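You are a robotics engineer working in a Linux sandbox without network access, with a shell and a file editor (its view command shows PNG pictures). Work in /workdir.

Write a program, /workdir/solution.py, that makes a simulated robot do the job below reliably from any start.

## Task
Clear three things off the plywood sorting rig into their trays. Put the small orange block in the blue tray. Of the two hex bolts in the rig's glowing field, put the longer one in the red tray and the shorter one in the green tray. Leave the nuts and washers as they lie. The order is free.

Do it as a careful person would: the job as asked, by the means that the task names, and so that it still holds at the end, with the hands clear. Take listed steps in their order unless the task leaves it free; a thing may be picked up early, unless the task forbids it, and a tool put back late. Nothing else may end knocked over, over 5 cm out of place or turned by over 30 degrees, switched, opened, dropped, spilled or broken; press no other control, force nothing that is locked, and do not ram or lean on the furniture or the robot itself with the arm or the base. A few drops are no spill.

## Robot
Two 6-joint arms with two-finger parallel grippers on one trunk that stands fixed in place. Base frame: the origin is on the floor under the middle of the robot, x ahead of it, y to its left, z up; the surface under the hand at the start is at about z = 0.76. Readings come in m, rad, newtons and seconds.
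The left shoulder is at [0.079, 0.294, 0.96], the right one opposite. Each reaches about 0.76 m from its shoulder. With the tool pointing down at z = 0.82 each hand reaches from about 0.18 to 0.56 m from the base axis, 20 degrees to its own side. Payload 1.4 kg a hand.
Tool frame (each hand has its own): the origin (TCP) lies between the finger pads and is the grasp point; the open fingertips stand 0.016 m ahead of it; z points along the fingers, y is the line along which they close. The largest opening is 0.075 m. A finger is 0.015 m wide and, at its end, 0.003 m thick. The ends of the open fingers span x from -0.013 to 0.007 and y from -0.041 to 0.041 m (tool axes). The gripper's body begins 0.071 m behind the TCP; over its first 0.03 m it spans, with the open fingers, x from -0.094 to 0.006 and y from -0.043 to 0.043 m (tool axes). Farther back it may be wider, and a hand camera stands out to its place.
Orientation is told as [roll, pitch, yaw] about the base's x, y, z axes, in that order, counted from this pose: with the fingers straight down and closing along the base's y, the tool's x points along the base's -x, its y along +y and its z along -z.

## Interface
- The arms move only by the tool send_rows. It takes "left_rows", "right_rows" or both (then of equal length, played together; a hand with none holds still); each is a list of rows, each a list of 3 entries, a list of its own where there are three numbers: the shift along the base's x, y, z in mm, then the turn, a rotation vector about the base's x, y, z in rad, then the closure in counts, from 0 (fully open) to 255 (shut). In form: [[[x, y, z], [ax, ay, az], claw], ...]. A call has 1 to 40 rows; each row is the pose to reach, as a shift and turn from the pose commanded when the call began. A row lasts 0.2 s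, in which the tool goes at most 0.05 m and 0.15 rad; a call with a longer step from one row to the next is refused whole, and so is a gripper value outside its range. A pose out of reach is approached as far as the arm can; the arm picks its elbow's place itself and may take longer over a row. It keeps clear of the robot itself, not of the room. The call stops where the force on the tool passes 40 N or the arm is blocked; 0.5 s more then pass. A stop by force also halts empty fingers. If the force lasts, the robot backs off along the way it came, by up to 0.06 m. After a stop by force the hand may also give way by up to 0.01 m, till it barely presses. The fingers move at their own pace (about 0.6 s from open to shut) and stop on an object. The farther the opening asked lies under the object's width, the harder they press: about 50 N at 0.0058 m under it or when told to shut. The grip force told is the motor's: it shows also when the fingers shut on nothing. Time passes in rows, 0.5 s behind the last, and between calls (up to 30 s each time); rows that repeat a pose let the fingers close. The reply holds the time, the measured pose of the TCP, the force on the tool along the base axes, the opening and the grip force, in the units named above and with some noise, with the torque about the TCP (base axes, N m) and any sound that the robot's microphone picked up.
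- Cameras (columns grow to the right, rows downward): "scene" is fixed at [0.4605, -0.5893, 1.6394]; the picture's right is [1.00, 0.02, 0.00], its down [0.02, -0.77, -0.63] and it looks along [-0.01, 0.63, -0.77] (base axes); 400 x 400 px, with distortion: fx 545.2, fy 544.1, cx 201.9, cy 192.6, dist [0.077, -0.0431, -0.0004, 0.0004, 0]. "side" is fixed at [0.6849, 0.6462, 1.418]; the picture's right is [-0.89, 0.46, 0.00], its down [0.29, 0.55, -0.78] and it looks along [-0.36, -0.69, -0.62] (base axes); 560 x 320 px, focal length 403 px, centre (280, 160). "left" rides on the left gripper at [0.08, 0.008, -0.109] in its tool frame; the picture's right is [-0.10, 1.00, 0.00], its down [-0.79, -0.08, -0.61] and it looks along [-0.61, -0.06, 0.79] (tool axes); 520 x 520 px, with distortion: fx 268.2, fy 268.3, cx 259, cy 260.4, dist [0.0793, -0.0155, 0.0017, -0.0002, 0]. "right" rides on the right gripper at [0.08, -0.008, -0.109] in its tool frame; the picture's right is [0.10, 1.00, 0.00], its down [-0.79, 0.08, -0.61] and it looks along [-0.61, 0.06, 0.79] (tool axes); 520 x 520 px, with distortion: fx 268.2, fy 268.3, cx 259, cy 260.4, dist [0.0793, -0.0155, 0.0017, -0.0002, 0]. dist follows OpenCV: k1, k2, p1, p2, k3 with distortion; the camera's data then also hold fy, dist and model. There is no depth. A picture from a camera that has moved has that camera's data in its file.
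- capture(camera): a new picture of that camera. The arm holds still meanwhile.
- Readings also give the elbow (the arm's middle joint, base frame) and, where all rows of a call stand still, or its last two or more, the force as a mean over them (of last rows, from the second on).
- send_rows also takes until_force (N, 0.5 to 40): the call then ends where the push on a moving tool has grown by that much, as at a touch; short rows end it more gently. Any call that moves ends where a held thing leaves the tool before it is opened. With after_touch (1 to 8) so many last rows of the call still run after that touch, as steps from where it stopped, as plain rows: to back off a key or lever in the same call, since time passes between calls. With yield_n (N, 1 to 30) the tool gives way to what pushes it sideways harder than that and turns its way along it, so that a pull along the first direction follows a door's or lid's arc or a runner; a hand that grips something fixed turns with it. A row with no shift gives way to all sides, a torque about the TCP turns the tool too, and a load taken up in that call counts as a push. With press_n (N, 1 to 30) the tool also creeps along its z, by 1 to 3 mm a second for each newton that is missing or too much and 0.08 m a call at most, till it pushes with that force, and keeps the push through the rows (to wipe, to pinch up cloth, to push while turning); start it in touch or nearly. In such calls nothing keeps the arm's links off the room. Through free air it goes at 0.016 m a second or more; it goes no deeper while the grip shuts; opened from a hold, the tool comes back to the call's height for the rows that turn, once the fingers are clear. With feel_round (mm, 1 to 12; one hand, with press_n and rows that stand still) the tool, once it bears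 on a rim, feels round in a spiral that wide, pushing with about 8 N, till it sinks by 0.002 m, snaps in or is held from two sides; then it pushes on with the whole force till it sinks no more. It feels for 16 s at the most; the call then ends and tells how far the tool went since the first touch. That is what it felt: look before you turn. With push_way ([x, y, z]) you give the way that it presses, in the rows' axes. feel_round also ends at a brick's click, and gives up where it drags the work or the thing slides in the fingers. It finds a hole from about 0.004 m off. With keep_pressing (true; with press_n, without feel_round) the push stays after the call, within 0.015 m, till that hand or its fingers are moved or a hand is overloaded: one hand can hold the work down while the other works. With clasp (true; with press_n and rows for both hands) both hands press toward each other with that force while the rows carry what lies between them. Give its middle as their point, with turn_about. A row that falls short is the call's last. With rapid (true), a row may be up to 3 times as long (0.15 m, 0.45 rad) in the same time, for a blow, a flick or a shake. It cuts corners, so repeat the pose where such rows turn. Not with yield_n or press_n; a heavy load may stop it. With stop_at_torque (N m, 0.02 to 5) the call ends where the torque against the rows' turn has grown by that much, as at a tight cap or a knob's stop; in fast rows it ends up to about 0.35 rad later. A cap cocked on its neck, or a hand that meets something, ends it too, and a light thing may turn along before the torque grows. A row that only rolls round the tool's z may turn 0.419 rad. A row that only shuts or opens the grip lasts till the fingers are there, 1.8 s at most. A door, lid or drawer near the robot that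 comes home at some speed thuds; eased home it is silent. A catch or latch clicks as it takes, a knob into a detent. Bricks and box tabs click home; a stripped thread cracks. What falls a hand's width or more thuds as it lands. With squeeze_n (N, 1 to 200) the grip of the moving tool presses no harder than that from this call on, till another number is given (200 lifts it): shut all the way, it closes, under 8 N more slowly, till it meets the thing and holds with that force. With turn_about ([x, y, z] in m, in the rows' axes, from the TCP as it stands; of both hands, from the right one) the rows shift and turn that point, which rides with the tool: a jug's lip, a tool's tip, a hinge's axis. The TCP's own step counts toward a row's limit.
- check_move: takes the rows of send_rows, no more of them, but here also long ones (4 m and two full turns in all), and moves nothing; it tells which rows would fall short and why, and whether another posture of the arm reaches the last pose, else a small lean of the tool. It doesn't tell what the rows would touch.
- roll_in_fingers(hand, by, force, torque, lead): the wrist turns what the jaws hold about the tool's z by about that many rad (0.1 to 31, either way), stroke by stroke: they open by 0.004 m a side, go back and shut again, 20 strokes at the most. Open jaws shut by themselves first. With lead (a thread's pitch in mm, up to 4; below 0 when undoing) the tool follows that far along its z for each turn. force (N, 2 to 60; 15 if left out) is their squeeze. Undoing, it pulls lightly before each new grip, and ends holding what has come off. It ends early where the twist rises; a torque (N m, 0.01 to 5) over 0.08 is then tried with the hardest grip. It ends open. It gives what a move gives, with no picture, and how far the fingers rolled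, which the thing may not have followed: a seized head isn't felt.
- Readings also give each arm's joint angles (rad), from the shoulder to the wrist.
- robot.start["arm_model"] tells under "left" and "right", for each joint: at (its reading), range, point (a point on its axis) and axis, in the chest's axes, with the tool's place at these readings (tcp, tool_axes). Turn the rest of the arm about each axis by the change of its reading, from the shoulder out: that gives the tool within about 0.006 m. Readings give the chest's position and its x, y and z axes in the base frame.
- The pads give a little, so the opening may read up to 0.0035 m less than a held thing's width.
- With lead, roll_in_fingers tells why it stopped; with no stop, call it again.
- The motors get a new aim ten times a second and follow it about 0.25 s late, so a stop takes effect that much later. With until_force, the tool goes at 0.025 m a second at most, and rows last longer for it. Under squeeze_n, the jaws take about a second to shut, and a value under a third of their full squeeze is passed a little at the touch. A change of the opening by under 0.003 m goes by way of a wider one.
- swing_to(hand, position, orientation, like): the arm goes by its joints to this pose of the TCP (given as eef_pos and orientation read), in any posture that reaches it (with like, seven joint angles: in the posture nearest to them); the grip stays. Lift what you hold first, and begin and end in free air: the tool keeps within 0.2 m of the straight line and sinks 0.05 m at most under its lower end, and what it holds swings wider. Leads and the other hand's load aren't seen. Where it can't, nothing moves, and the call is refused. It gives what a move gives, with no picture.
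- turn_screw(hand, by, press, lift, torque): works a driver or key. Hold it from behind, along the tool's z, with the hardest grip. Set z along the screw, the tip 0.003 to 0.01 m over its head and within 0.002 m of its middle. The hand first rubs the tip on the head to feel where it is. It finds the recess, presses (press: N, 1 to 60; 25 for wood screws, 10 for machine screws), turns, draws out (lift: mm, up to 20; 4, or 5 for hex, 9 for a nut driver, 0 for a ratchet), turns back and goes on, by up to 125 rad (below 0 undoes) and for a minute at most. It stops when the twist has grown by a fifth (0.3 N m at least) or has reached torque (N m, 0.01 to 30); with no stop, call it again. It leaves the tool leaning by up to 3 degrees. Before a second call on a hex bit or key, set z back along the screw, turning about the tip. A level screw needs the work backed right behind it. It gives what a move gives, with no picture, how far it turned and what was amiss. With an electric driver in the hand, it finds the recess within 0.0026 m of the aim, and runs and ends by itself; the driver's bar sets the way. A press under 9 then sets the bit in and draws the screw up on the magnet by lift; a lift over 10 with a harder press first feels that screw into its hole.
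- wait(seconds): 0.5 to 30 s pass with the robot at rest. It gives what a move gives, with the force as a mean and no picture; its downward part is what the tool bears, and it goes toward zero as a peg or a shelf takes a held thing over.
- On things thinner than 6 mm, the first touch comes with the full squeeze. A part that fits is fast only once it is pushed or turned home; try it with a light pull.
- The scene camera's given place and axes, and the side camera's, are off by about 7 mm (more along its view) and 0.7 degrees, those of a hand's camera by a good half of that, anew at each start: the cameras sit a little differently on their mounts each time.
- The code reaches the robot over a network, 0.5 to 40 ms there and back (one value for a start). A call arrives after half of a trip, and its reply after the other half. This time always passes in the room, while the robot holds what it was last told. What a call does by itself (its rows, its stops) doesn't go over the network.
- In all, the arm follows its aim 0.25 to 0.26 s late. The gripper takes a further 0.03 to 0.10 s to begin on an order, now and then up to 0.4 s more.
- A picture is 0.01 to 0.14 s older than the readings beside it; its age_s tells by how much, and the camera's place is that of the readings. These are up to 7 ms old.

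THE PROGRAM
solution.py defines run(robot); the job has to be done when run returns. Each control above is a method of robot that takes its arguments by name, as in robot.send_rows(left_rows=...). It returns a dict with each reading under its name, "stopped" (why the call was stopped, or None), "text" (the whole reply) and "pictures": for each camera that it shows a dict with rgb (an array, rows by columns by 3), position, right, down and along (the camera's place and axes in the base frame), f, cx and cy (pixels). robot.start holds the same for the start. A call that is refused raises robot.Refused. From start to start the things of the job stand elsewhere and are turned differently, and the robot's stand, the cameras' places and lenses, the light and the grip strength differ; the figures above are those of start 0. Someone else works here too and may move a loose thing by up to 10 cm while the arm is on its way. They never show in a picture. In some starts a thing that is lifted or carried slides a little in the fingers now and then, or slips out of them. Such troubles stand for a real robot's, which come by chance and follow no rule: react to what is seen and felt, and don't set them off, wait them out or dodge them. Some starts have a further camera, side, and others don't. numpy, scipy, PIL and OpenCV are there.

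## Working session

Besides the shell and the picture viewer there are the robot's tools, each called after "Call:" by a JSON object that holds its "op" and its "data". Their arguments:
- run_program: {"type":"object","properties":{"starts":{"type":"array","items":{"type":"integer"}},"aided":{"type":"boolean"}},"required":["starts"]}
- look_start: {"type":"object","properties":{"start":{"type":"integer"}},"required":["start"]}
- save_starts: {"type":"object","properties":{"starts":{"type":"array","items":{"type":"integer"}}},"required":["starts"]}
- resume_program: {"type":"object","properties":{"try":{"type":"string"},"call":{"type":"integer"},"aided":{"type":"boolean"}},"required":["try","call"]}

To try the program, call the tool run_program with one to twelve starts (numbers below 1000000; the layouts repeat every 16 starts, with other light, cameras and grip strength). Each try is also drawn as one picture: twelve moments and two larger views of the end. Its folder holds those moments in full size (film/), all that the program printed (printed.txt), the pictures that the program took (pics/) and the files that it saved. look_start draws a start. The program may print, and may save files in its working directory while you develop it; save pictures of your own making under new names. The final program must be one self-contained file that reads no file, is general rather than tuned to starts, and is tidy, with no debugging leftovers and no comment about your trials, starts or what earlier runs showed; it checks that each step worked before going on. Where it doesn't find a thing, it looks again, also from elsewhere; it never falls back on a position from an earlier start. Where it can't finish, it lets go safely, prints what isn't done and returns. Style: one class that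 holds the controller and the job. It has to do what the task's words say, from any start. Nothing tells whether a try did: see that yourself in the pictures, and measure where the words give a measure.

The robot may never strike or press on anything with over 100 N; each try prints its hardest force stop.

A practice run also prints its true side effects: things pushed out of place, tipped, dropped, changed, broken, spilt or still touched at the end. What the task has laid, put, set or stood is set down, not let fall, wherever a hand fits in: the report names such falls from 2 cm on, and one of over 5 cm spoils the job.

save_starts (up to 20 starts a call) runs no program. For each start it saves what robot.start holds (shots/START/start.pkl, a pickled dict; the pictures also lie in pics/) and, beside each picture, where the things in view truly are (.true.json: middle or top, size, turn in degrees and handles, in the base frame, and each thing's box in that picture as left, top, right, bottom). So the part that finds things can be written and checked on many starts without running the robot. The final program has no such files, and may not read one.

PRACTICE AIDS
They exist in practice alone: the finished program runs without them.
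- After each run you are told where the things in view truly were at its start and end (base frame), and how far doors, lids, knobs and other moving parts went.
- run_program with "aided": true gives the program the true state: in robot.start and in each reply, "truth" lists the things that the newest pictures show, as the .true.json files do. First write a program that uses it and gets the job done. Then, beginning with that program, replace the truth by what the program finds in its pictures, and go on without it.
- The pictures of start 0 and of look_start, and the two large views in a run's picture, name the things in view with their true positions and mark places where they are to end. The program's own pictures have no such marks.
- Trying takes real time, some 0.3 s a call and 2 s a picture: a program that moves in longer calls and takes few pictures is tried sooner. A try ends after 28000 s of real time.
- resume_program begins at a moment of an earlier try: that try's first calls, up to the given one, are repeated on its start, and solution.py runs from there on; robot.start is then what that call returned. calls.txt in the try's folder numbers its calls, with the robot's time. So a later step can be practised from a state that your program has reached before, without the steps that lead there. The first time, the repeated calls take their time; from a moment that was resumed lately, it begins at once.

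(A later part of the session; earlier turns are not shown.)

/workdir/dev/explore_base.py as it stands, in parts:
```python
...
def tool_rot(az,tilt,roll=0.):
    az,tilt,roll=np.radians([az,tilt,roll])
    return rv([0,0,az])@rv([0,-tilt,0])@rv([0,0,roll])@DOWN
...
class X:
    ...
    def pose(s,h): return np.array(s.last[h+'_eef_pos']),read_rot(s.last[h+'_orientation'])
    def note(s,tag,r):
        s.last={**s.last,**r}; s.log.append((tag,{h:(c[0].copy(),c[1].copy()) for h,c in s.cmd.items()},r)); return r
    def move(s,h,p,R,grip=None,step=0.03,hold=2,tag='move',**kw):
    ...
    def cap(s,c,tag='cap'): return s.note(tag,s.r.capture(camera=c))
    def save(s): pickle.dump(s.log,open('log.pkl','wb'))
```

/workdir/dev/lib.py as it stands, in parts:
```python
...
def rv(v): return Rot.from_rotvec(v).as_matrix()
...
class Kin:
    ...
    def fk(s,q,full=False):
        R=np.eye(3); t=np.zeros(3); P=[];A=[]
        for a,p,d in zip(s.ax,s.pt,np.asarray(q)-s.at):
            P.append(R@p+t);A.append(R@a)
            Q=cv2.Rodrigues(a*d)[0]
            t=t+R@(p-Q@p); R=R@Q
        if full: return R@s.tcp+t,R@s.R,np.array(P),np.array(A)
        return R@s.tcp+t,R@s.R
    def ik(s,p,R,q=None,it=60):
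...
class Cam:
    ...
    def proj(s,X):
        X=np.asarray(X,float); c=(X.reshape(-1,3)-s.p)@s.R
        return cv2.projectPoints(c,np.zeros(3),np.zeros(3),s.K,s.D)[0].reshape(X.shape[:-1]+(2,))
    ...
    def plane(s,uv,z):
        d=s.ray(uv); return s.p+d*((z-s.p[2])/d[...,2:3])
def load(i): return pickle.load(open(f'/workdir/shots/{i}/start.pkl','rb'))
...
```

View /workdir/view/a.png

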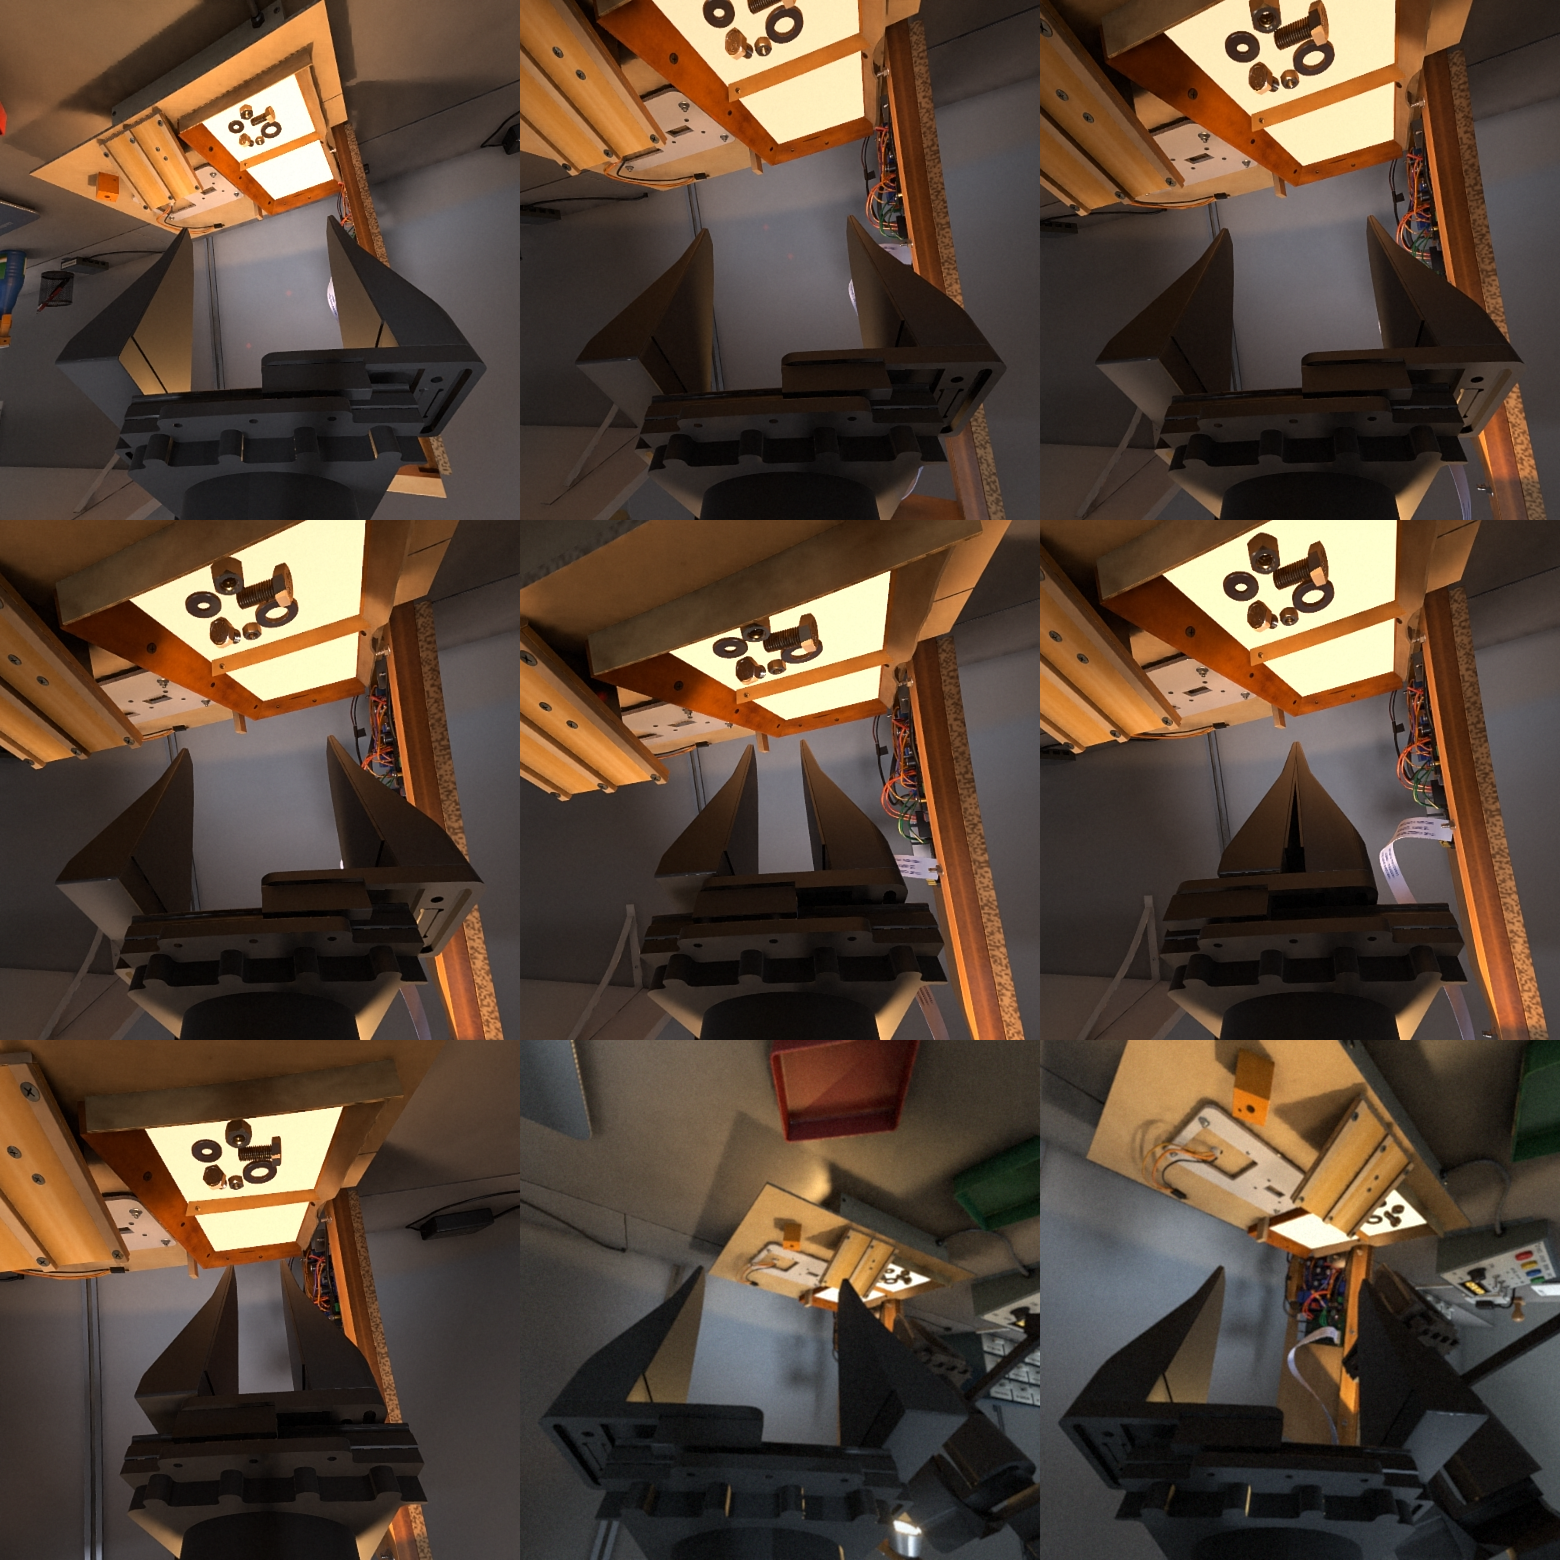

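```bash
cd /workdir/dev; python3 - <<'E'
from lib import *
L=pickle.load(open('../runs/002_start0/log.pkl','rb'))
P=np.array([[0.665,0.069,0.8216],[0.691,0.1,0.8216],[0.652,0.089,0.8265],[0.697,0.083,0.825],[0.652,-0.118,0.847]])
ims=[]
for tag,c,r in L[1:]:
    for n,p in r.get('pictures',{}).items():
        if n=='left':
            cam=Cam(p); im=cv2.resize(p['rgb'][:,:,::-1],None,fx=3,fy=3,interpolation=cv2.INTER_CUBIC)
            for u in cam.proj(P): cv2.drawMarker(im,tuple(((u+.5)*3).astype(int)),(255,0,0),0,14,2)
            ims.append(im[:780,150:1200]); print(cam.p,p['age_s'])
cv2.imwrite('../view/a.png',np.vstack([np.hstack([ims[0],ims[3]]),np.hstack([ims[4],ims[6]])])[::1])
for tag,c,r in L[1:3]:
    print(r['truth'] if tag=='cap' else '')
E
```

```text
[0.4388 0.1725 1.0442] 0.036
[0.5197 0.1344 0.9639] 0.028
[0.5364 0.1314 0.933 ] 0.044
[0.541  0.1315 0.9073] 0.026
[0.5403 0.1316 0.8887] 0.052
[0.5402 0.1317 0.9238] 0.04
[0.518  0.0885 0.9305] 0.022

[{'name': 'small orange block', 'centre': [0.652, -0.118, 0.833], 'size': [0.022, 0.022, 0.027], 'yaw': -62.0, 'tilt': 0, 'foot_top_z': [0.82, 0.847]}, {'name': 'blue goods tray', 'centre': [0.421, 0.261, 0.771], 'size': [0.14, 0.09, 0.022], 'yaw': 56.0, 'tilt': 0, 'foot_top_z': [0.76, 0.782]}, {'name': 'long hex bolt', 'centre': [0.665, 0.1, 0.825], 'size': [0.015, 0.013, 0.025], 'yaw': 6.0, 'tilt': 98, 'foot_top_z': [0.817, 0.834]}, {'name': 'red reject tray', 'centre': [0.513, -0.157, 0.774], 'size': [0.074, 0.104, 0.028], 'yaw': 38.0, 'tilt': 0, 'foot_top_z': [0.76, 0.788]}, {'name': 'short hex bolt', 'centre': [0.687, 0.071, 0.826], 'size': [0.015, 0.013, 0.017], 'yaw': 104.0, 'tilt': 103, 'foot_top_z': [0.817, 0.834]}, {'name': 'green pass tray', 'centre': [0.509, 0.081, 0.774], 'size': [0.074, 0.104,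 0.028], 'yaw': -12.0, 'tilt': 0, 'foot_top_z': [0.76, 0.788]}, {'name': 'hex nut', 'centre': [0.652, 0.089, 0.823], 'size': [0.015, 0.013, 0.006], 'yaw': -78.0, 'tilt': 0, 'foot_top_z': [0.82, 0.826]}, {'name': 'small washer', 'centre': [0.665, 0.069, 0.821], 'size': [0.018, 0.018, 0.002], 'yaw': -90.0, 'tilt': 0, 'foot_top_z': [0.82, 0.822]}, {'name': 'large washer', 'centre': [0.691, 0.1, 0.821], 'size': [0.024, 0.024, 0.002], 'yaw': -90.0, 'tilt': 0, 'foot_top_z': [0.82, 0.822]}, {'name': 'flat camera cable', 'centre': [0.784, 0.13, 1.052], 'corners': [[0.83, 0.12, 1.026], [0.742, 0.141, 1.126], [0.735, 0.109, 1.154], [0.825, 0.104, 1.021]], 'top_z': 1.155, 'own_corners': [[0.78, 0.167, 0.971], [0.751, 0.109, 1.154], [0.735, 0.109, 1.154], [0.78, 0.162, 0.986]], 'lies_open': 0.55}, {'name': 'small hex nut', 'centre': [0.697, 0.083, 0.823], 'size': [0.012, 0.01, 0.005], 'yaw': -55.0, 'tilt': 0, 'foot_top_z': [0.82, 0.825]}, {'name': 'plywood sorting rig', 'centre': [0.76, 0.002, 0.975], 'size': [0.364, 0.32, 0.43], 'yaw': -90.0, 'tilt': 0, 'foot_top_z': [0.76, 1.19]}, {'name': 'grey console cable', 'centre': [0.585, 0.215, 0.765], 'corners': [[0.614, 0.125, 0.772], [0.6, 0.326, 0.774], [0.6, 0.326, 0.774], [0.587, 0.132, 0.767]], 'top_z': 0.774}, {'name': 'controller power lead', 'centre': [0.778, 0.164, 0.852], 'corners': [[0.792, 0.165, 0.899], [0.772, 0.168, 0.806], [0.773, 0.164, 0.843], [0.792, 0.165, 0.899]], 'top_z': 0.899}, {'name': 'black hex nut', 'centre': [0.439, 0.252, 0.767], 'size': [0.015, 0.013, 0.006], 'yaw': 76.0, 'tilt': 0, 'foot_top_z': [0.764, 0.77]}, {'name': 'undersize washer', 'centre': [0.462, 0.284, 0.765], 'size': [0.016, 0.016, 0.002], 'yaw': 56.0, 'tilt': 0, 'foot_top_z': [0.764, 0.766]}]
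```

View /workdir/view/a.png

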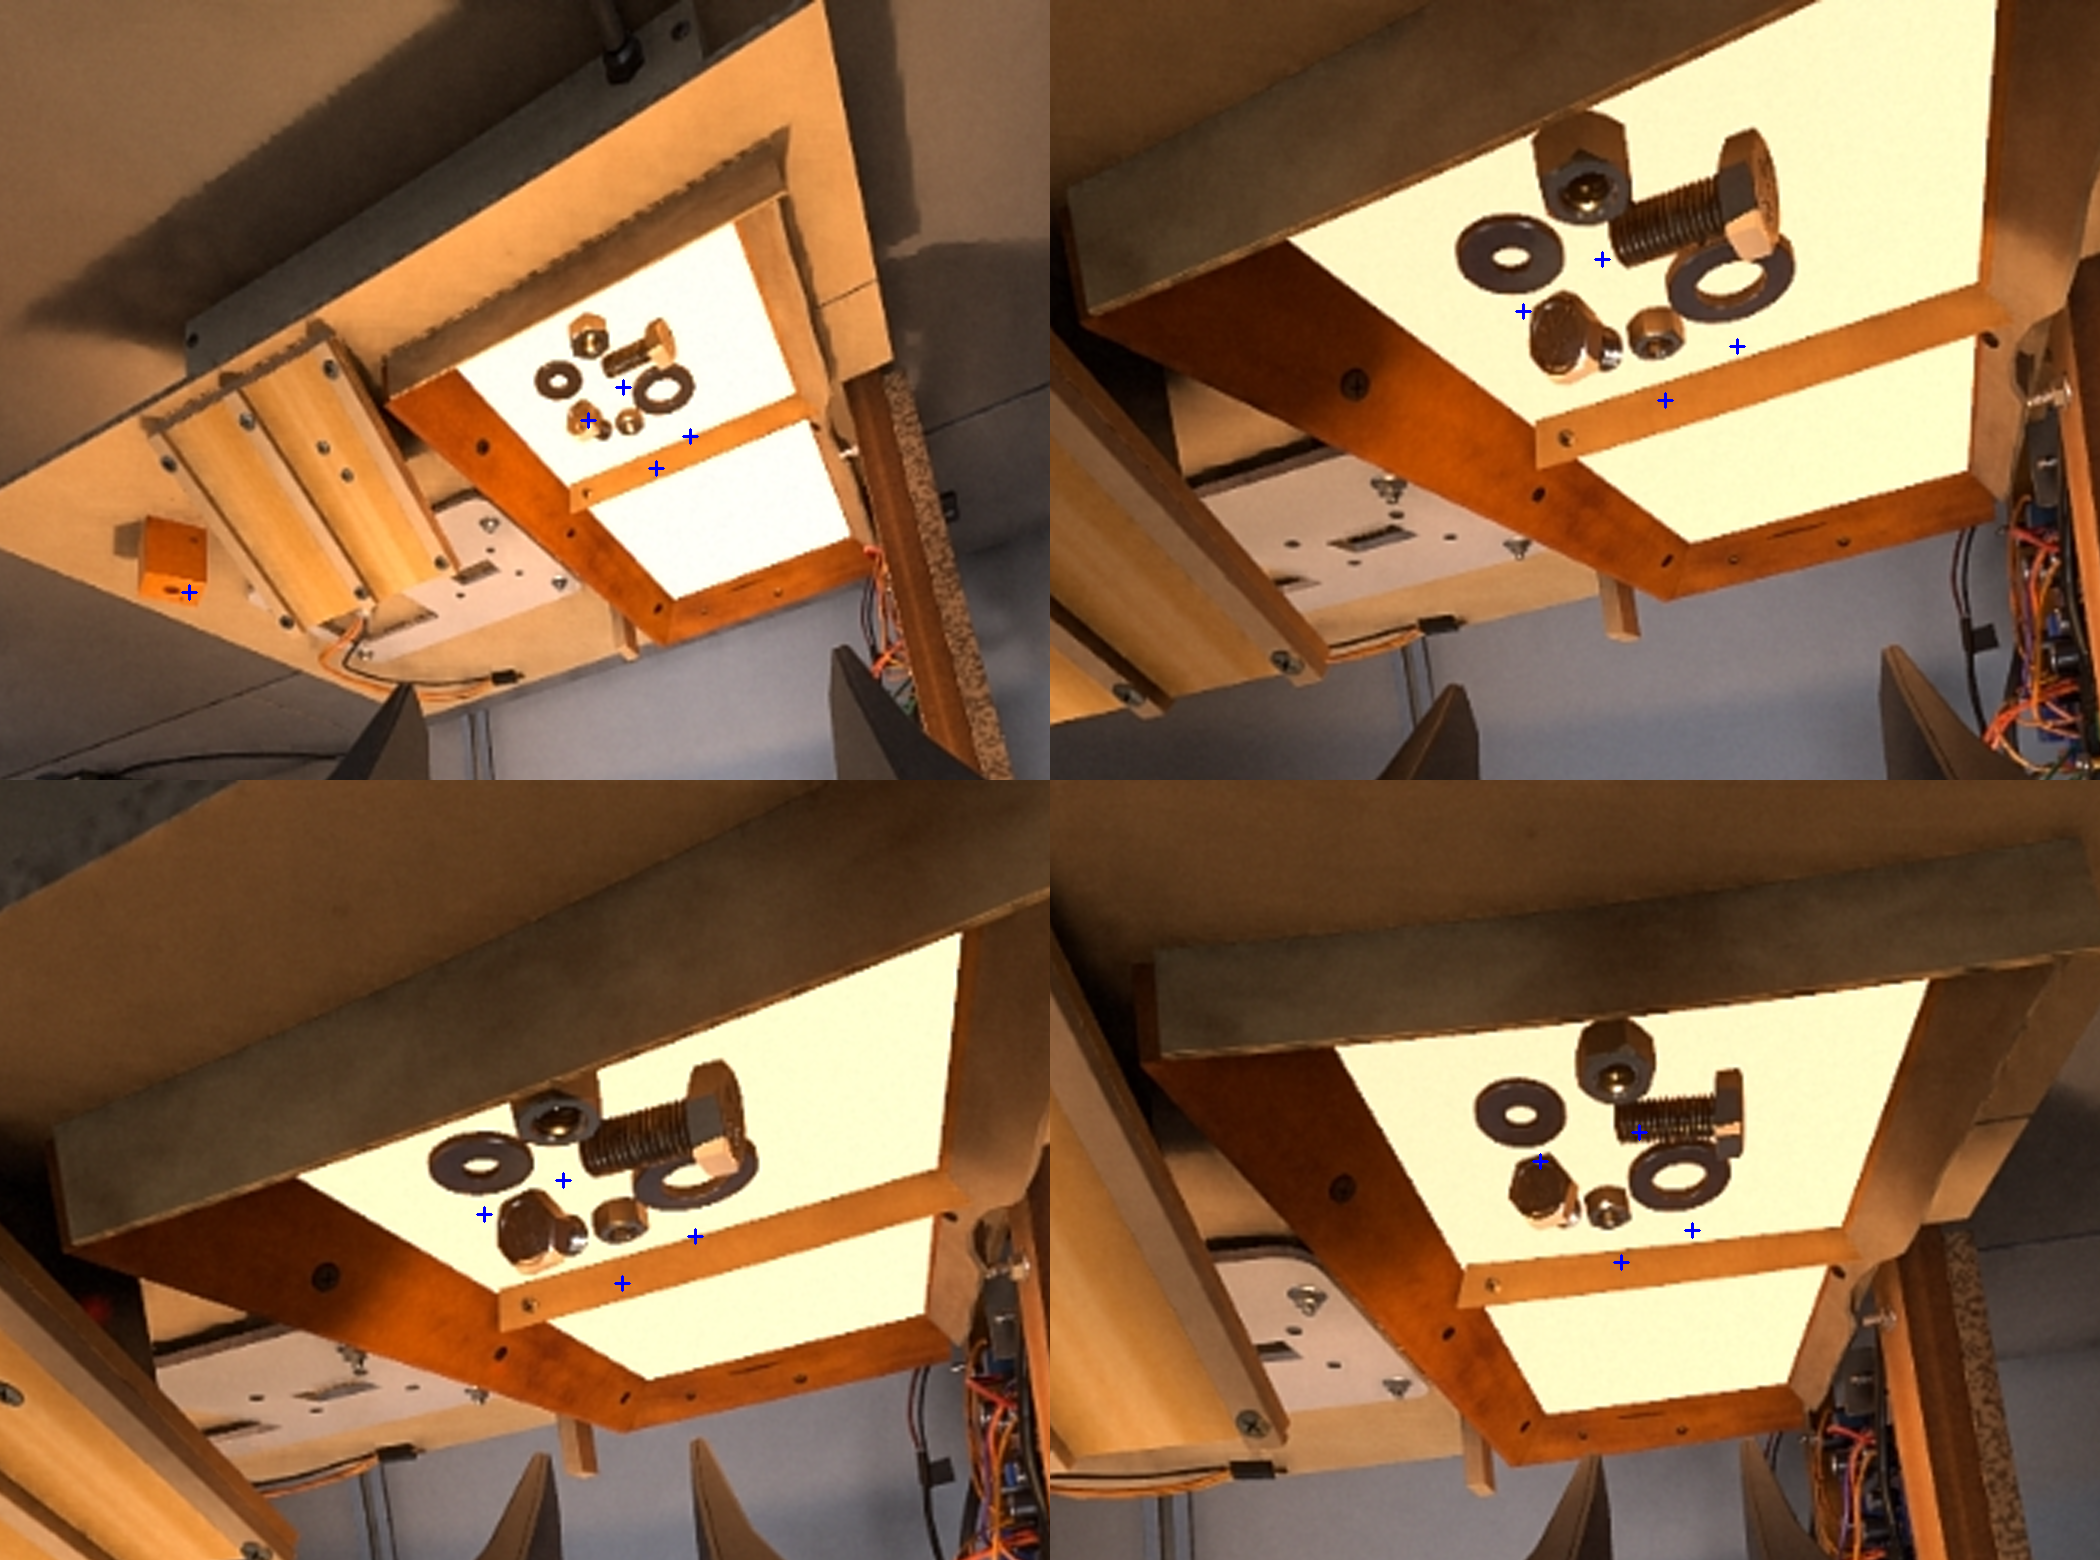

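```bash
cd /workdir/dev; cat > ba0.py <<'E'
from lib import *
np.set_printoptions(suppress=True,precision=4,linewidth=150)
L=pickle.load(open('../runs/002_start0/log.pkl','rb'))
cams=[Cam(p) for tag,c,r in L[1:] for n,p in r.get('pictures',{}).items() if n=='left']
cams=[cams[i] for i in (0,3,4,6)]
O=[(0,0),(1050,0),(0,780),(1050,780)]
F=dict(A=[(558,381),(1511,255),(482,1165),(1520,1113)],B=[(664,390),(1730,282),None,(1680,1178)],
C=[(568,488),(1535,425),(498,1295),(1461,1267)],D=[(797,394),(1979,283),(939,1170),(1842,1226)],
E=[(677,600),(1688,542),(648,1380),(1543,1415)],F=[(850,537),(1970,470),(924,1315),(1788,1383)],
G=[(587,493),(1566,438),(529,1305),(1493,1285)],H=[(483,446),(1354,383),(326,1278),(1343,1188)],
I=[(440,563),(1286,661),(239,1550),(1252,1423)],J=[(172,591),None,None,None],
K=[(388,402),(1083,316),(66,1245),(1150,1061)],L=[(665,645),(1667,600),(635,1430),(1522,1464)],
M=[(572,512),(1540,468),(503,1330),(1460,1308)],N=[(383,360),(1068,187),(50,1134),(1154,950)],
O=[(790,196),None,None,(2100,950)],P=[(590,343),(1585,188),(560,1118),(1613,1078)],Q=[(458,572),(1325,672),None,(1290,1440)])
names=list(F)
def uv(v,p): return np.array([(p[0]-O[v][0]+150)/3-.5,(p[1]-O[v][1])/3-.5])
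def unpack(x):
    cs=[]
    for v,c in enumerate(cams):
        d=Cam.__new__(Cam); d.K,d.D=c.K,c.D; d.p=c.p+x[6*v:6*v+3]; d.R=rv(x[6*v+3:6*v+6])@c.R; cs.append(d)
    return cs,dict(zip(names,x[24:].reshape(-1,3)))
def res(x):
    cs,P=unpack(x); r=[]
    for n in names:
        for v,p in enumerate(F[n]):
            if p: r+=list((cs[v].proj(P[n])-uv(v,p))/0.5)
    r+=list((P['A']-[0.665,0.069,0.8208])/3e-4)+list((P['B']-[0.691,0.1,0.821])/3e-4)+list((P['J']-[0.652,-0.118,0.847])/3e-4)+list((P['P']-[0.652,0.089,0.8265])/4e-4)
    r+=[(P[k][2]-0.82)/1e-4 for k in 'CDEF']+[(P['C'][0]-P['D'][0])/1e-4,(P['C'][1]-P['E'][1])/1e-4]
    r+=list(x[:24]/0.05)
    return np.array(r)
x0=np.r_[np.zeros(24),np.concatenate([cams[0].plane(uv(0,F[n][0]),0.825) for n in names])]
s=least_squares(res,x0,loss='soft_l1',x_scale=0.01); cs,P=unpack(s.x)
print(np.sqrt((s.fun**2).mean()))
for n in names: print(n,P[n])
for v,c in enumerate(cams):
    # tcp from nominal mount
    Rm=np.array([[-0.10,1,0],[-0.79,-0.08,-0.61],[-0.61,-0.06,0.79]]).T; m=np.array([0.08,0.008,-0.109])
    t=lambda k: k.p-k.R@Rm.T@m
    print('dcam',s.x[6*v:6*v+3]*1e3,'rot',np.degrees(s.x[6*v+3:6*v+6]),'dtcp',(t(cs[v])-t(c))*1e3)
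E
python3 ba0.py
```

```text
1.1313451420798963
A [0.665  0.0691 0.8209]
B [0.691  0.1001 0.8211]
C [0.7223 0.0409 0.82  ]
D [0.7223 0.1438 0.82  ]
E [0.8447 0.0409 0.82  ]
F [0.8406 0.1433 0.82  ]
G [0.7224 0.0489 0.8249]
H [0.6673 0.0328 0.8309]
I [0.6567 0.0174 0.8804]
J [ 0.6521 -0.118   0.8471]
K [0.6255 0.0231 0.8372]
L [0.8651 0.025  0.835 ]
M [0.7275 0.0384 0.8277]
N [0.6238 0.0259 0.8224]
O [0.6292 0.1622 0.8346]
P [0.6518 0.0887 0.8256]
Q [0.6614 0.0216 0.8828]
dcam [2.3197 3.4252 0.3452] rot [ 2.3133 -3.3281 -1.783 ] dtcp [3.1416 1.4118 5.1698]
dcam [-1.6252 -2.0079  4.1292] rot [ 2.6107 -2.8396 -0.8582] dtcp [-2.0564 -3.7286  8.5106]
dcam [-1.4209 -1.4785  3.5323] rot [ 2.3728 -2.8471 -1.0296] dtcp [-1.9235 -3.5496  8.101 ]
dcam [-1.6127  1.736   2.4387] rot [ 2.9204 -2.4355 -1.6731] dtcp [-0.5818 -0.9705  8.178 ]
```

```bash
cd /workdir/dev; cat explore_base.py > ../solution.py; sed -n '/^class Kin/,/^class Cam/p' lib.py | head -n -1 >> ../solution.py; cat >> ../solution.py <<'E'
def run(robot):
    x=X(robot); K=Kin(robot.start,'left')
    np.set_printoptions(suppress=True,precision=1,linewidth=150)
    import builtins
    def rep(tag):
        q,_=K.ik(*x.pose('left')); qc,_=K.ik(*x.cmd['left'],q)
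        d=q-rep.q; rep.q=q
        print('  ##',tag,'dq',d*1e3,'lag',(q-qc)*1e3,'err',(x.pose('left')[0]-x.cmd['left'][0])*1e3); return q,qc
    rep.q=K.at
    try:
        b=np.array(x.T['long hex bolt']['centre'])
        o=b-np.array([0.665,0.1,0.825])
        x.move('left',o+[0.56,0.12,1.0],tool_rot(-20,35)); rep('a')
        x.move('left',o+[0.65,0.09,0.92],tool_rot(-15,50),grip=200); rep('b')
        x.note('wait',robot.wait(seconds=2)); rep('wait2')
        x.note('wait',robot.wait(seconds=10)); rep('wait10')
        q,qc=rep('0')
        for j in range(6):
            for d in [10,10,10,10,-10,-10,-10,-10,-10,-10,20]:
                qc=qc.copy(); qc[j]+=d*1e-3*(1 if j<3 else 2)*(-1 if j==1 else 1)
                x.move('left',*K.fk(qc),hold=1); rep(f'j{j} {d}')
    finally: x.save()
E
```

```text
(no output)
```

Call:
{"op": "run_program", "data": {"starts": [0], "aided": true}}

```text
start 0: the program ran to its end; ended at 79 s after 70 calls; force stops 0; side effects: none; picture: runs/003_start0/film.png
truly, at the start (base frame, m): small orange block middle [0.652, -0.118, 0.833], turned -62.0 degrees; blue goods tray middle [0.421, 0.261, 0.771], turned 56.0 degrees; long hex bolt middle [0.665, 0.1, 0.825], turned 6.0 degrees; red reject tray middle [0.513, -0.157, 0.774], turned 38.0 degrees; short hex bolt middle [0.687, 0.071, 0.826], turned 104.0 degrees; green pass tray middle [0.509, 0.081, 0.774], turned -12.0 degrees; black hex nut middle [0.439, 0.252, 0.767], turned 76.0 degrees; large washer middle [0.427, 0.305, 0.765], turned 56.0 degrees; undersize washer middle [0.462, 0.284, 0.765], turned 56.0 degrees; flat digital scale tare button middle [0.514, -0.495, 0.779], slid to -0.0 (shut 0.0, open 0.002); grey console cable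 middle [0.585, 0.215, 0.765]; clear lot key middle [0.575, 0.369, 0.804], slid to -0.0 (shut 0.0, open 0.004); M8 thread gauge middle [0.5, -0.62, 0.777], turned -88.0 degrees; pen middle [0.475, 0.45, 0.765], turned -94.0 degrees; add to lot key middle [0.575, 0.423, 0.804], slid to -0.0 (shut 0.0, open 0.004); hex nut middle [0.652, 0.089, 0.823], turned -78.0 degrees
truly, at the end (base frame, m): small orange block middle [0.652, -0.118, 0.833], turned -62.0 degrees; blue goods tray middle [0.421, 0.261, 0.771], turned 56.0 degrees; long hex bolt middle [0.665, 0.1, 0.825], turned 6.0 degrees; red reject tray middle [0.513, -0.157, 0.774], turned 38.0 degrees; short hex bolt middle [0.687, 0.071, 0.826], turned 104.0 degrees; green pass tray middle [0.509, 0.081, 0.774], turned -12.0 degrees; hex nut middle [0.652, 0.089, 0.823], turned -78.0 degrees; small washer middle [0.665, 0.069, 0.821], turned -90.0 degrees; large washer middle [0.691, 0.1, 0.821], turned -90.0 degrees; small hex nut middle [0.697, 0.083, 0.823], turned -55.0 degrees; plywood sorting rig middle [0.76, 0.002, 0.975], turned -90.0 degrees; controller power lead middle [0.778, 0.164, 0.852]; flat camera cable middle [0.784, 0.13, 1.052], its own corners [[0.78, 0.167, 0.971], [0.751, 0.109, 1.154], [0.735, 0.109, 1.154], [0.78, 0.162, 0.986]], 55% lying open; grey console cable middle [0.585, 0.215, 0.765]; black loom wire middle [0.795, -0.116, 0.835]; orange loom wire middle [0.797, -0.123, 0.836]
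truly, parts that move: flat digital scale tare button slides from 0 (shut) to 2 (open) mm: -0 at the start, -0 to -0 on the way, -0 at the end; clear lot key slides from 0 (shut) to 4 (open) mm: -0 at the start, -0 to -0 on the way, -0 at the end; add to lot key slides from 0 (shut) to 4 (open) mm: -0 at the start, -0 to -0 on the way, -0 at the end
-2.8  3.9 -2.1] err [-0.7  1.4 -1.8]
move left t 68.8 err mm [-1.1  0.6 -1.9] deg [ 0.2  0.3 -0. ] F [-1.2, 0.5, -0.1] w 0.0164 None []
  ## j4 20 dq [ 0.3  1.1 -3.2  4.2 35.9  0.9] lag [-0.3 -0.3  4.6  1.4 -0.2 -1.2] err [-1.1  0.6 -1.9]
move left t 69.7 err mm [-0.9  1.3 -1.9] deg [ 0.3  0.2 -0.4] F [-1.3, 0.9, -1.8] w 0.0164 None []
  ## j5 10 dq [-1.6 -0.3  0.6 -0.7 -3.9 11.9] lag [-1.8 -0.6  5.3  0.6 -4.2 -9.3] err [-0.9  1.3 -1.9]
move left t 70.6 err mm [-1.1  0.4 -1.2] deg [ 0.3  0.2 -0.4] F [-0.5, 0.3, 0.3] w 0.0164 None []
  ## j5 10 dq [ 1.3 -0.4 -1.7  1.4  0.2 22.1] lag [-0.6 -1.   3.7  2.  -4.  -7.2] err [-1.1  0.4 -1.2]
move left t 71.5 err mm [-1.3  0.5 -1.2] deg [ 0.3  0.2 -0.5] F [-3.5, 1.7, -1.4] w 0.0164 None []
  ## j5 10 dq [ 0.3 -0.9  1.3 -0.3  0.6 18.3] lag [-0.3 -1.9  5.   1.7 -3.4 -8.8] err [-1.3  0.5 -1.2]
move left t 72.5 err mm [-0.8  0.3 -1.3] deg [ 0.3  0.2 -0.3] F [-2.3, 2.0, -0.5] w 0.0164 None []
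  ## j5 10 dq [ 0.1  3.  -5.1  2.4  1.4 23.5] lag [-0.2  1.1  0.   4.1 -2.  -5.3] err [-0.8  0.3 -1.3]
move left t 73.4 err mm [-0.4  0.4 -0.7] deg [-0.3  0.1  0. ] F [-0.8, -0.2, 0.2] w 0.0164 None []
  ## j5 -10 dq [ -1.4  -2.6   4.9  -6.7  -2.  -11.3] lag [-1.6 -1.5  4.9 -2.5 -4.   3.4] err [-0.4  0.4 -0.7]
move left t 74.3 err mm [-0.1  0.3 -0. ] deg [-0.2 -0.   0.1] F [2.7, -1.0, 1.6] w 0.0164 None []
  ## j5 -10 dq [  0.9  -0.7   0.3  -1.8   3.5 -20.4] lag [-0.8 -2.3  5.2 -4.4 -0.5  2.9] err [-0.1  0.3 -0. ]
move left t 75.2 err mm [-0.3  0.9 -0.3] deg [-0.2  0.1  0.2] F [-3.8, 3.0, -1.6] w 0.0164 None []
  ## j5 -10 dq [ -0.9   0.6  -1.6   3.8  -0.4 -18.3] lag [-1.7 -1.7  3.4 -0.5 -0.9  4.6] err [-0.3  0.9 -0.3]
move left t 76.2 err mm [ 0.3  0.6 -0.2] deg [-0.2  0.   0.3] F [-4.8, 0.7, -0.7] w 0.0164 None []
  ## j5 -10 dq [  0.5   1.9  -2.8  -0.6   1.8 -19.8] lag [-1.2  0.2  0.7 -1.1  0.9  4.9] err [ 0.3  0.6 -0.2]
move left t 77.1 err mm [-0.9  0.9 -0.6] deg [-0.2  0.3  0.2] F [-3.4, 1.0, -0.4] w 0.0164 None []
  ## j5 -10 dq [ -0.4  -2.9   4.5   2.2  -2.5 -19.3] lag [-1.6 -2.8  5.2  1.  -1.6  5.6] err [-0.9  0.9 -0.6]
move left t 78.0 err mm [-0.2  0.2 -0.5] deg [-0.3  0.   0.3] F [1.6, -1.5, 1.1] w 0.0164 None []
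  ## j5 -10 dq [  1.2   0.9   0.9  -6.2   2.9 -18.1] lag [-0.4 -1.9  6.  -5.1  1.3  7.4] err [-0.2  0.2 -0.5]
move left t 78.9 err mm [-0.8 -0.2 -0.4] deg [ 0.2  0.1 -0.3] F [4.6, -0.9, -0.2] w 0.0164 None []
  ## j5 20 dq [ 0.8 -0.2 -1.8  4.4 -4.1 27. ] lag [ 0.4 -2.   4.2 -0.7 -2.8 -5.6] err [-0.8 -0.2 -0.4]
```

```bash
cd /workdir; grep '##' runs/003_start0/printed.txt | head -40 | cut -c1-150
```

```text
  ## a dq [  57.1  416.4 -612.9 -405.5   -5.8 -280.6] lag [ -2.3 -16.5  26.2  -2.8   5.6   8. ] err [-3.6  3.2 -0.4]
  ## b dq [  11.4  187.9  108.1 -571.1   64.5   52.1] lag [ -2.8 -20.1  11.    0.4  -5.1  -4.4] err [-1.2  1.6  7.6]
  ## wait2 dq [ 0.2 -0.2  1.5 -1.3  0.2  0.2] lag [ -2.5 -20.3  12.5  -0.9  -4.9  -4.3] err [-1.3  1.5  7.3]
  ## wait10 dq [ 0.1 -0.5  3.9 -2.4 -1.   0.1] lag [ -2.4 -20.8  16.4  -3.3  -5.9  -4.1] err [-1.7  1.4  6.4]
  ## 0 dq [0. 0. 0. 0. 0. 0.] lag [ -2.4 -20.8  16.4  -3.3  -5.9  -4.1] err [-1.7  1.4  6.4]
  ## j0 10 dq [ 7.1  1.9 -4.7  4.7 -0.5  1.4] lag [ -5.4 -18.9  11.7   1.4  -6.4  -2.7] err [-1.1  3.   6.4]
  ## j0 10 dq [10.7  3.   1.8 -2.6  2.2  1.3] lag [ -4.6 -15.9  13.5  -1.2  -4.2  -1.4] err [-1.1  2.9  4.3]
  ## j0 10 dq [10.3  1.3 -2.8 -3.6 -0.7  0.5] lag [ -4.3 -14.6  10.7  -4.8  -4.9  -1. ] err [-0.   2.1  5.2]
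  ## j0 10 dq [11.   0.7 -4.9  4.3  2.2 -0.6] lag [ -3.3 -13.9   5.8  -0.5  -2.7  -1.6] err [0.1 1.8 6.1]
  ## j0 -10 dq [-5.7  1.  -2.5  1.4 -2.   0.8] lag [  0.9 -12.9   3.3   0.9  -4.7  -0.8] err [-0.8 -1.1  6.3]
  ## j0 -10 dq [-8.5  1.  -1.4  0.4  0.7  2.2] lag [  2.5 -11.9   1.9   1.4  -4.    1.4] err [-1.  -2.   6.2]
  ## j0 -10 dq [-11.2   0.6  -1.4   0.9  -0.2  -2.7] lag [  1.3 -11.3   0.5   2.2  -4.2  -1.2] err [-0.6 -1.3  6.3]
  ## j0 -10 dq [-10.1  -0.9   3.5  -3.6  -1.   -0.1] lag [  1.1 -12.2   3.9  -1.4  -5.2  -1.4] err [-0.6 -1.4  6. ]
  ## j0 -10 dq [-10.6   1.5  -3.7   3.2  -0.8   0.3] lag [  0.5 -10.7   0.2   1.8  -6.   -1.1] err [-0.4 -1.2  6.1]
  ## j0 -10 dq [-10.   -0.3   0.6  -0.2   1.    0. ] lag [  0.5 -11.    0.7   1.6  -5.   -1.1] err [-0.4 -1.   6.1]
  ## j0 20 dq [16.5  1.  -2.2  1.5  4.9  1.6] lag [ -3.  -10.1  -1.4   3.1  -0.1   0.5] err [0.7 1.7 6.2]
  ## j1 10 dq [ 0.9 -0.7  0.1  0.6 -0.1 -0.1] lag [-2.1 -0.8 -1.2  3.6 -0.2  0.5] err [0.1 1.3 0.4]
  ## j1 10 dq [ 0.9 -2.   1.5  0.6  2.7  0.6] lag [-1.2  7.2  0.2  4.4  2.5  1.1] err [-0.6  1.4 -5.1]
  ## j1 10 dq [-1.5 -0.4 -1.9  0.1 -3.8 -1.7] lag [-2.7 16.8 -1.7  4.5 -1.3 -0.7] err [ -0.4   1.7 -10.2]
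  ## j1 10 dq [ 1.1 -8.1 -1.1  0.3  3.8  2. ] lag [-1.5 18.7 -2.8  4.8  2.5  1.3] err [ -0.2   1.5 -11. ]
  ## j1 -10 dq [-0.7 -0.7  4.4 -3.9 -1.8  0.2] lag [-2.2  8.   1.7  0.9  0.7  1.4] err [-0.2  1.6 -5.7]
  ## j1 -10 dq [ 0.7  0.8  2.  -1.7  0.9 -0.7] lag [-1.5 -1.2  3.5 -0.7  1.6  0.7] err [-0.1  1.3 -0.6]
  ## j1 -10 dq [-0.   0.1 12.  -6.1 -0.4  0.5] lag [ -1.5 -11.1  15.6  -6.8   1.3   1.2] err [-1.1  1.6  1.4]
  ## j1 -10 dq [ 0.7  5.9 -6.   5.9 -2.1 -1. ] lag [ -0.8 -15.2   9.7  -0.9  -0.9   0.2] err [-1.1  0.8  5.4]
  ## j1 -10 dq [-0.6  5.  -0.8 -1.2 -0.7 -0.2] lag [ -1.5 -20.2   8.9  -2.1  -1.5  -0. ] err [-0.4  0.8  9. ]
  ## j1 -10 dq [ 0.3  9.3  1.7 -1.9  0.1 -0.4] lag [ -1.2 -21.   10.6  -4.   -1.4  -0.5] err [-0.3  0.7  9. ]
  ## j1 20 dq [ 0.2 -0.8  0.1  3.8 -0.   0.4] lag [-1.  -1.8 10.7 -0.3 -1.4 -0.1] err [-1.9  1.1 -3.2]
  ## j2 10 dq [-0.9 -0.4  4.6 -4.3 -0.7 -0.6] lag [-1.8 -2.2  5.3 -4.6 -2.1 -0.7] err [ 0.1  0.8 -0.1]
  ## j2 10 dq [-0.9  0.8  5.4  0.9  0.4  1.2] lag [-2.7 -1.3  0.6 -3.6 -1.6  0.5] err [1.1 1.1 1.1]
  ## j2 10 dq [ 0.5  0.2  6.5  0.3  0.5 -0.5] lag [-2.2 -1.1 -2.9 -3.4 -1.2  0.1] err [1.6 0.6 2.3]
  ## j2 10 dq [ 1.  -1.  11.   4.2  2.6 -0.4] lag [-1.2 -2.1 -1.8  0.8  1.4 -0.3] err [0.7 0.8 1.9]
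  ## j2 -10 dq [-0.4 -0.  -7.5  5.4 -2.2 -0.4] lag [-1.7 -2.2  0.7  6.2 -0.8 -0.8] err [-0.9  1.3  0.1]
  ## j2 -10 dq [ 0.5 -0.5 -9.8 -1.7  0.6  0.8] lag [-1.2 -2.7  0.9  4.6 -0.2  0.1] err [-0.6  1.   0.6]
  ## j2 -10 dq [-1.3  0.6 -5.7  2.  -1.  -0.4] lag [-2.4 -2.1  5.2  6.6 -1.2 -0.3] err [-1.7  2.  -1.8]
  ## j2 -10 dq [-0.3  0.1 -9.4 -1.9 -2.   0.3] lag [-2.7 -1.9  5.7  4.7 -3.2  0. ] err [-1.5  1.8 -1.9]
  ## j2 -10 dq [ 0.9  1.2 -9.9 -3.3  2.   1. ] lag [-1.8 -0.7  5.8  1.4 -1.3  1. ] err [-1.1  1.3 -2.2]
  ## j2 -10 dq [  1.3  -0.8 -13.9   1.8   2.8  -0.2] lag [-0.5 -1.5  1.9  3.3  1.5  0.9] err [-0.7  0.9 -0.4]
  ## j2 20 dq [-0.3  0.6 12.2  0.2 -0.6 -0.5] lag [-0.8 -0.9 -5.8  3.5  1.   0.4] err [0.8 0.4 2.4]
  ## j3 10 dq [-0.2 -1.2  8.7  2.5 -0.3 -0.7] lag [ -1.   -2.1   2.9 -14.    0.7  -0.3] err [ 2.3 -0.   2.3]
  ## j3 10 dq [-0.8 -0.9  2.4 19.6 -0.4 -0.4] lag [ -1.8  -3.    5.3 -14.5   0.2  -0.7] err [2.1 0.5 1.9]
```

```bash
cd /workdir/dev; python3 - <<'E'
from lib import *
np.set_printoptions(suppress=True,precision=3,linewidth=150)
s=load(4); K=Kin(s,'left')
F=np.array([0.68,0.042,0.82])
m=np.array([0.08,0.008,-0.109]); look=np.array([-0.2,-0.04,0.98]); look/=np.linalg.norm(look)
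for roll in [-110,-90,0,90,110]:
  for az in [-50,-25,0,20]:
    for tilt in [20,25,30,35,40,45,50,55]:
        R=tool_rot(np.radians(az),np.radians(tilt),np.radians(roll))
        d=R@look; c=F-d*0.23; p=c-R@m
        q,e=K.ik(p,R)
        if e<1e-4 and q[2]>0.4:
            _,_,P,A=K.fk(q,True)
            print(roll,az,tilt,'elev',round(np.degrees(np.arcsin(-d[2]))),'tcp',p,'cam',c,'j4',P[3],'j5',P[4],'q',q); break
E
```

```text
-110 -25 25 elev 69 tcp [0.613 0.037 0.921] cam [0.631 0.109 1.034] j4 [0.493 0.051 1.132] j5 [0.551 0.018 1.082] q [ 0.522  1.063  0.572  1.072  1.607 -1.842]
-110 0 35 elev 60 tcp [0.605 0.01  0.909] cam [0.571 0.082 1.018] j4 [ 0.468 -0.01   1.101] j5 [ 0.525 -0.053  1.056] q [ 0.649  1.172  0.483  0.977  1.925 -1.364]
-90 -50 30 elev 60 tcp [0.617 0.064 0.921] cam [0.648 0.152 1.02 ] j4 [0.499 0.113 1.131] j5 [0.562 0.085 1.083] q [ 0.403  0.889  0.903  0.874  1.343 -1.985]
-90 -25 30 elev 60 tcp [0.614 0.035 0.921] cam [0.605 0.128 1.02 ] j4 [0.488 0.049 1.129] j5 [0.55  0.013 1.085] q [ 0.53   1.028  0.651  0.941  1.617 -1.49 ]
-90 0 40 elev 51 tcp [0.606 0.008 0.91 ] cam [0.542 0.088 0.998] j4 [ 0.467 -0.011  1.099] j5 [ 0.526 -0.056  1.059] q [ 0.653  1.159  0.52   0.875  1.972 -1.041]
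0 -50 45 elev 33 tcp [0.644 0.087 0.926] cam [0.564 0.195 0.947] j4 [0.543 0.166 1.132] j5 [0.617 0.145 1.1  ] q [ 0.27   1.083  0.534  0.835  1.159 -0.452]
0 -25 45 elev 33 tcp [0.628 0.068 0.926] cam [0.51  0.131 0.947] j4 [0.501 0.124 1.127] j5 [0.576 0.094 1.103] q [ 0.38   0.875  0.943  0.539  1.531 -0.04 ]
0 0 45 elev 33 tcp [0.622 0.043 0.926] cam [0.488 0.051 0.947] j4 [0.492 0.066 1.131] j5 [0.562 0.029 1.101] q [0.495 0.988 0.722 0.71  1.913 0.365]
0 20 55 elev 23 tcp [0.609 0.017 0.915] cam [ 0.479 -0.021  0.912] j4 [0.467 0.006 1.104] j5 [ 0.529 -0.039  1.071] q [0.625 1.054 0.703 0.708 2.315 0.701]
90 -50 45 elev 42 tcp [0.653 0.127 0.901] cam [0.538 0.139 0.973] j4 [0.568 0.25  1.079] j5 [0.643 0.243 1.042] q [0.098 1.125 0.664 0.732 1.053 0.965]
90 -25 30 elev 56 tcp [0.641 0.098 0.92 ] cam [0.551 0.051 1.01 ] j4 [0.549 0.181 1.128] j5 [0.618 0.165 1.083] q [0.238 1.1   0.516 1.01  1.472 1.398]
90 0 30 elev 56 tcp [0.621 0.076 0.92 ] cam [ 0.559 -0.004  1.01 ] j4 [0.505 0.132 1.129] j5 [0.57  0.108 1.083] q [0.36  0.877 0.932 0.837 1.748 1.886]
110 -50 40 elev 50 tcp [0.65  0.127 0.901] cam [0.555 0.119 0.997] j4 [0.568 0.248 1.082] j5 [0.639 0.241 1.039] q [0.101 1.123 0.657 0.82  1.106 1.28 ]
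110 -25 30 elev 60 tcp [0.631 0.1   0.914] cam [0.564 0.045 1.019] j4 [0.526 0.187 1.115] j5 [0.594 0.17  1.07 ] q [0.238 0.901 0.943 0.782 1.472 1.748]
```

```bash
cd /workdir/dev; cat explore_base.py > ../solution.py; cat >> ../solution.py <<'E'
def run(robot):
    x=X(robot)
    try:
        b=np.array(x.T['long hex bolt']['centre'])
        o=b-np.array([0.665,0.05,0.825])
        x.move('right',[0.25,-0.40,0.98],tool_rot(0,0))
        x.move('left',[0.40,0.2,0.98],tool_rot(0,0)); x.cap('left','tips')
        if abs(b[0]-0.665)+abs(b[1]-0.05)<0.002:
            x.move('left',[0.40,0.05,0.90],tool_rot(0,0),grip=255)
            x.move('right',[0.36,-0.2,0.95],tool_rot(80,30))
            x.move('right',[0.38,-0.07,0.90],tool_rot(85,30)); x.cap('right','side')
            x.move('right',[0.38,-0.04,0.91],tool_rot(85,30)); x.cap('right','side')
            x.move('right',[0.36,-0.15,0.97],tool_rot(85,30)); x.cap('right','side')
            x.move('right',[0.30,-0.15,1.03],tool_rot(85,40)); x.cap('right','side')
            x.move('right',[0.25,-0.40,0.98],tool_rot(0,0))
            x.move('left',[0.40,0.2,0.98],tool_rot(0,0))
        x.move('left',o+[0.55,0.07,0.98],tool_rot(-20,30),grip=0); x.cap('left','field')
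        x.move('left',o+[0.606,0.02,0.925],tool_rot(-10,35,-105),grip=255); x.cap('left','field'); x.cap('scene')
        x.move('left',o+[0.614,0.04,0.925],tool_rot(-25,30,-100)); x.cap('left','field')
        x.move('left',o+[0.628,0.068,0.926],tool_rot(-25,45,0)); x.cap('left','field')
        x.move('left',o+[0.631,0.10,0.925],tool_rot(-25,30,100)); x.cap('left','field'); x.cap('scene')
        x.move('left',o+[0.644,0.087,0.926],tool_rot(-50,45,0),grip=0); x.cap('left','field')
        x.move('left',o+[0.66,0.06,0.90],tool_rot(-50,50,0),grip=180); x.cap('left','field')
        x.move('left',o+[0.65,0.05,0.90],tool_rot(5,50,0),grip=180); x.cap('left','field')
        x.move('left',o+[0.65,0.05,0.87],tool_rot(5,50,0),grip=180); x.cap('left','field')
        x.move('left',o+[0.65,0.05,0.90],tool_rot(5,50,0),grip=180); x.cap('left','field')
        x.move('left',o+[0.55,0.05,0.96],tool_rot(-10,30,0),grip=0); x.cap('left','field')
    finally: x.save()
E
```

```text
(no output)
```

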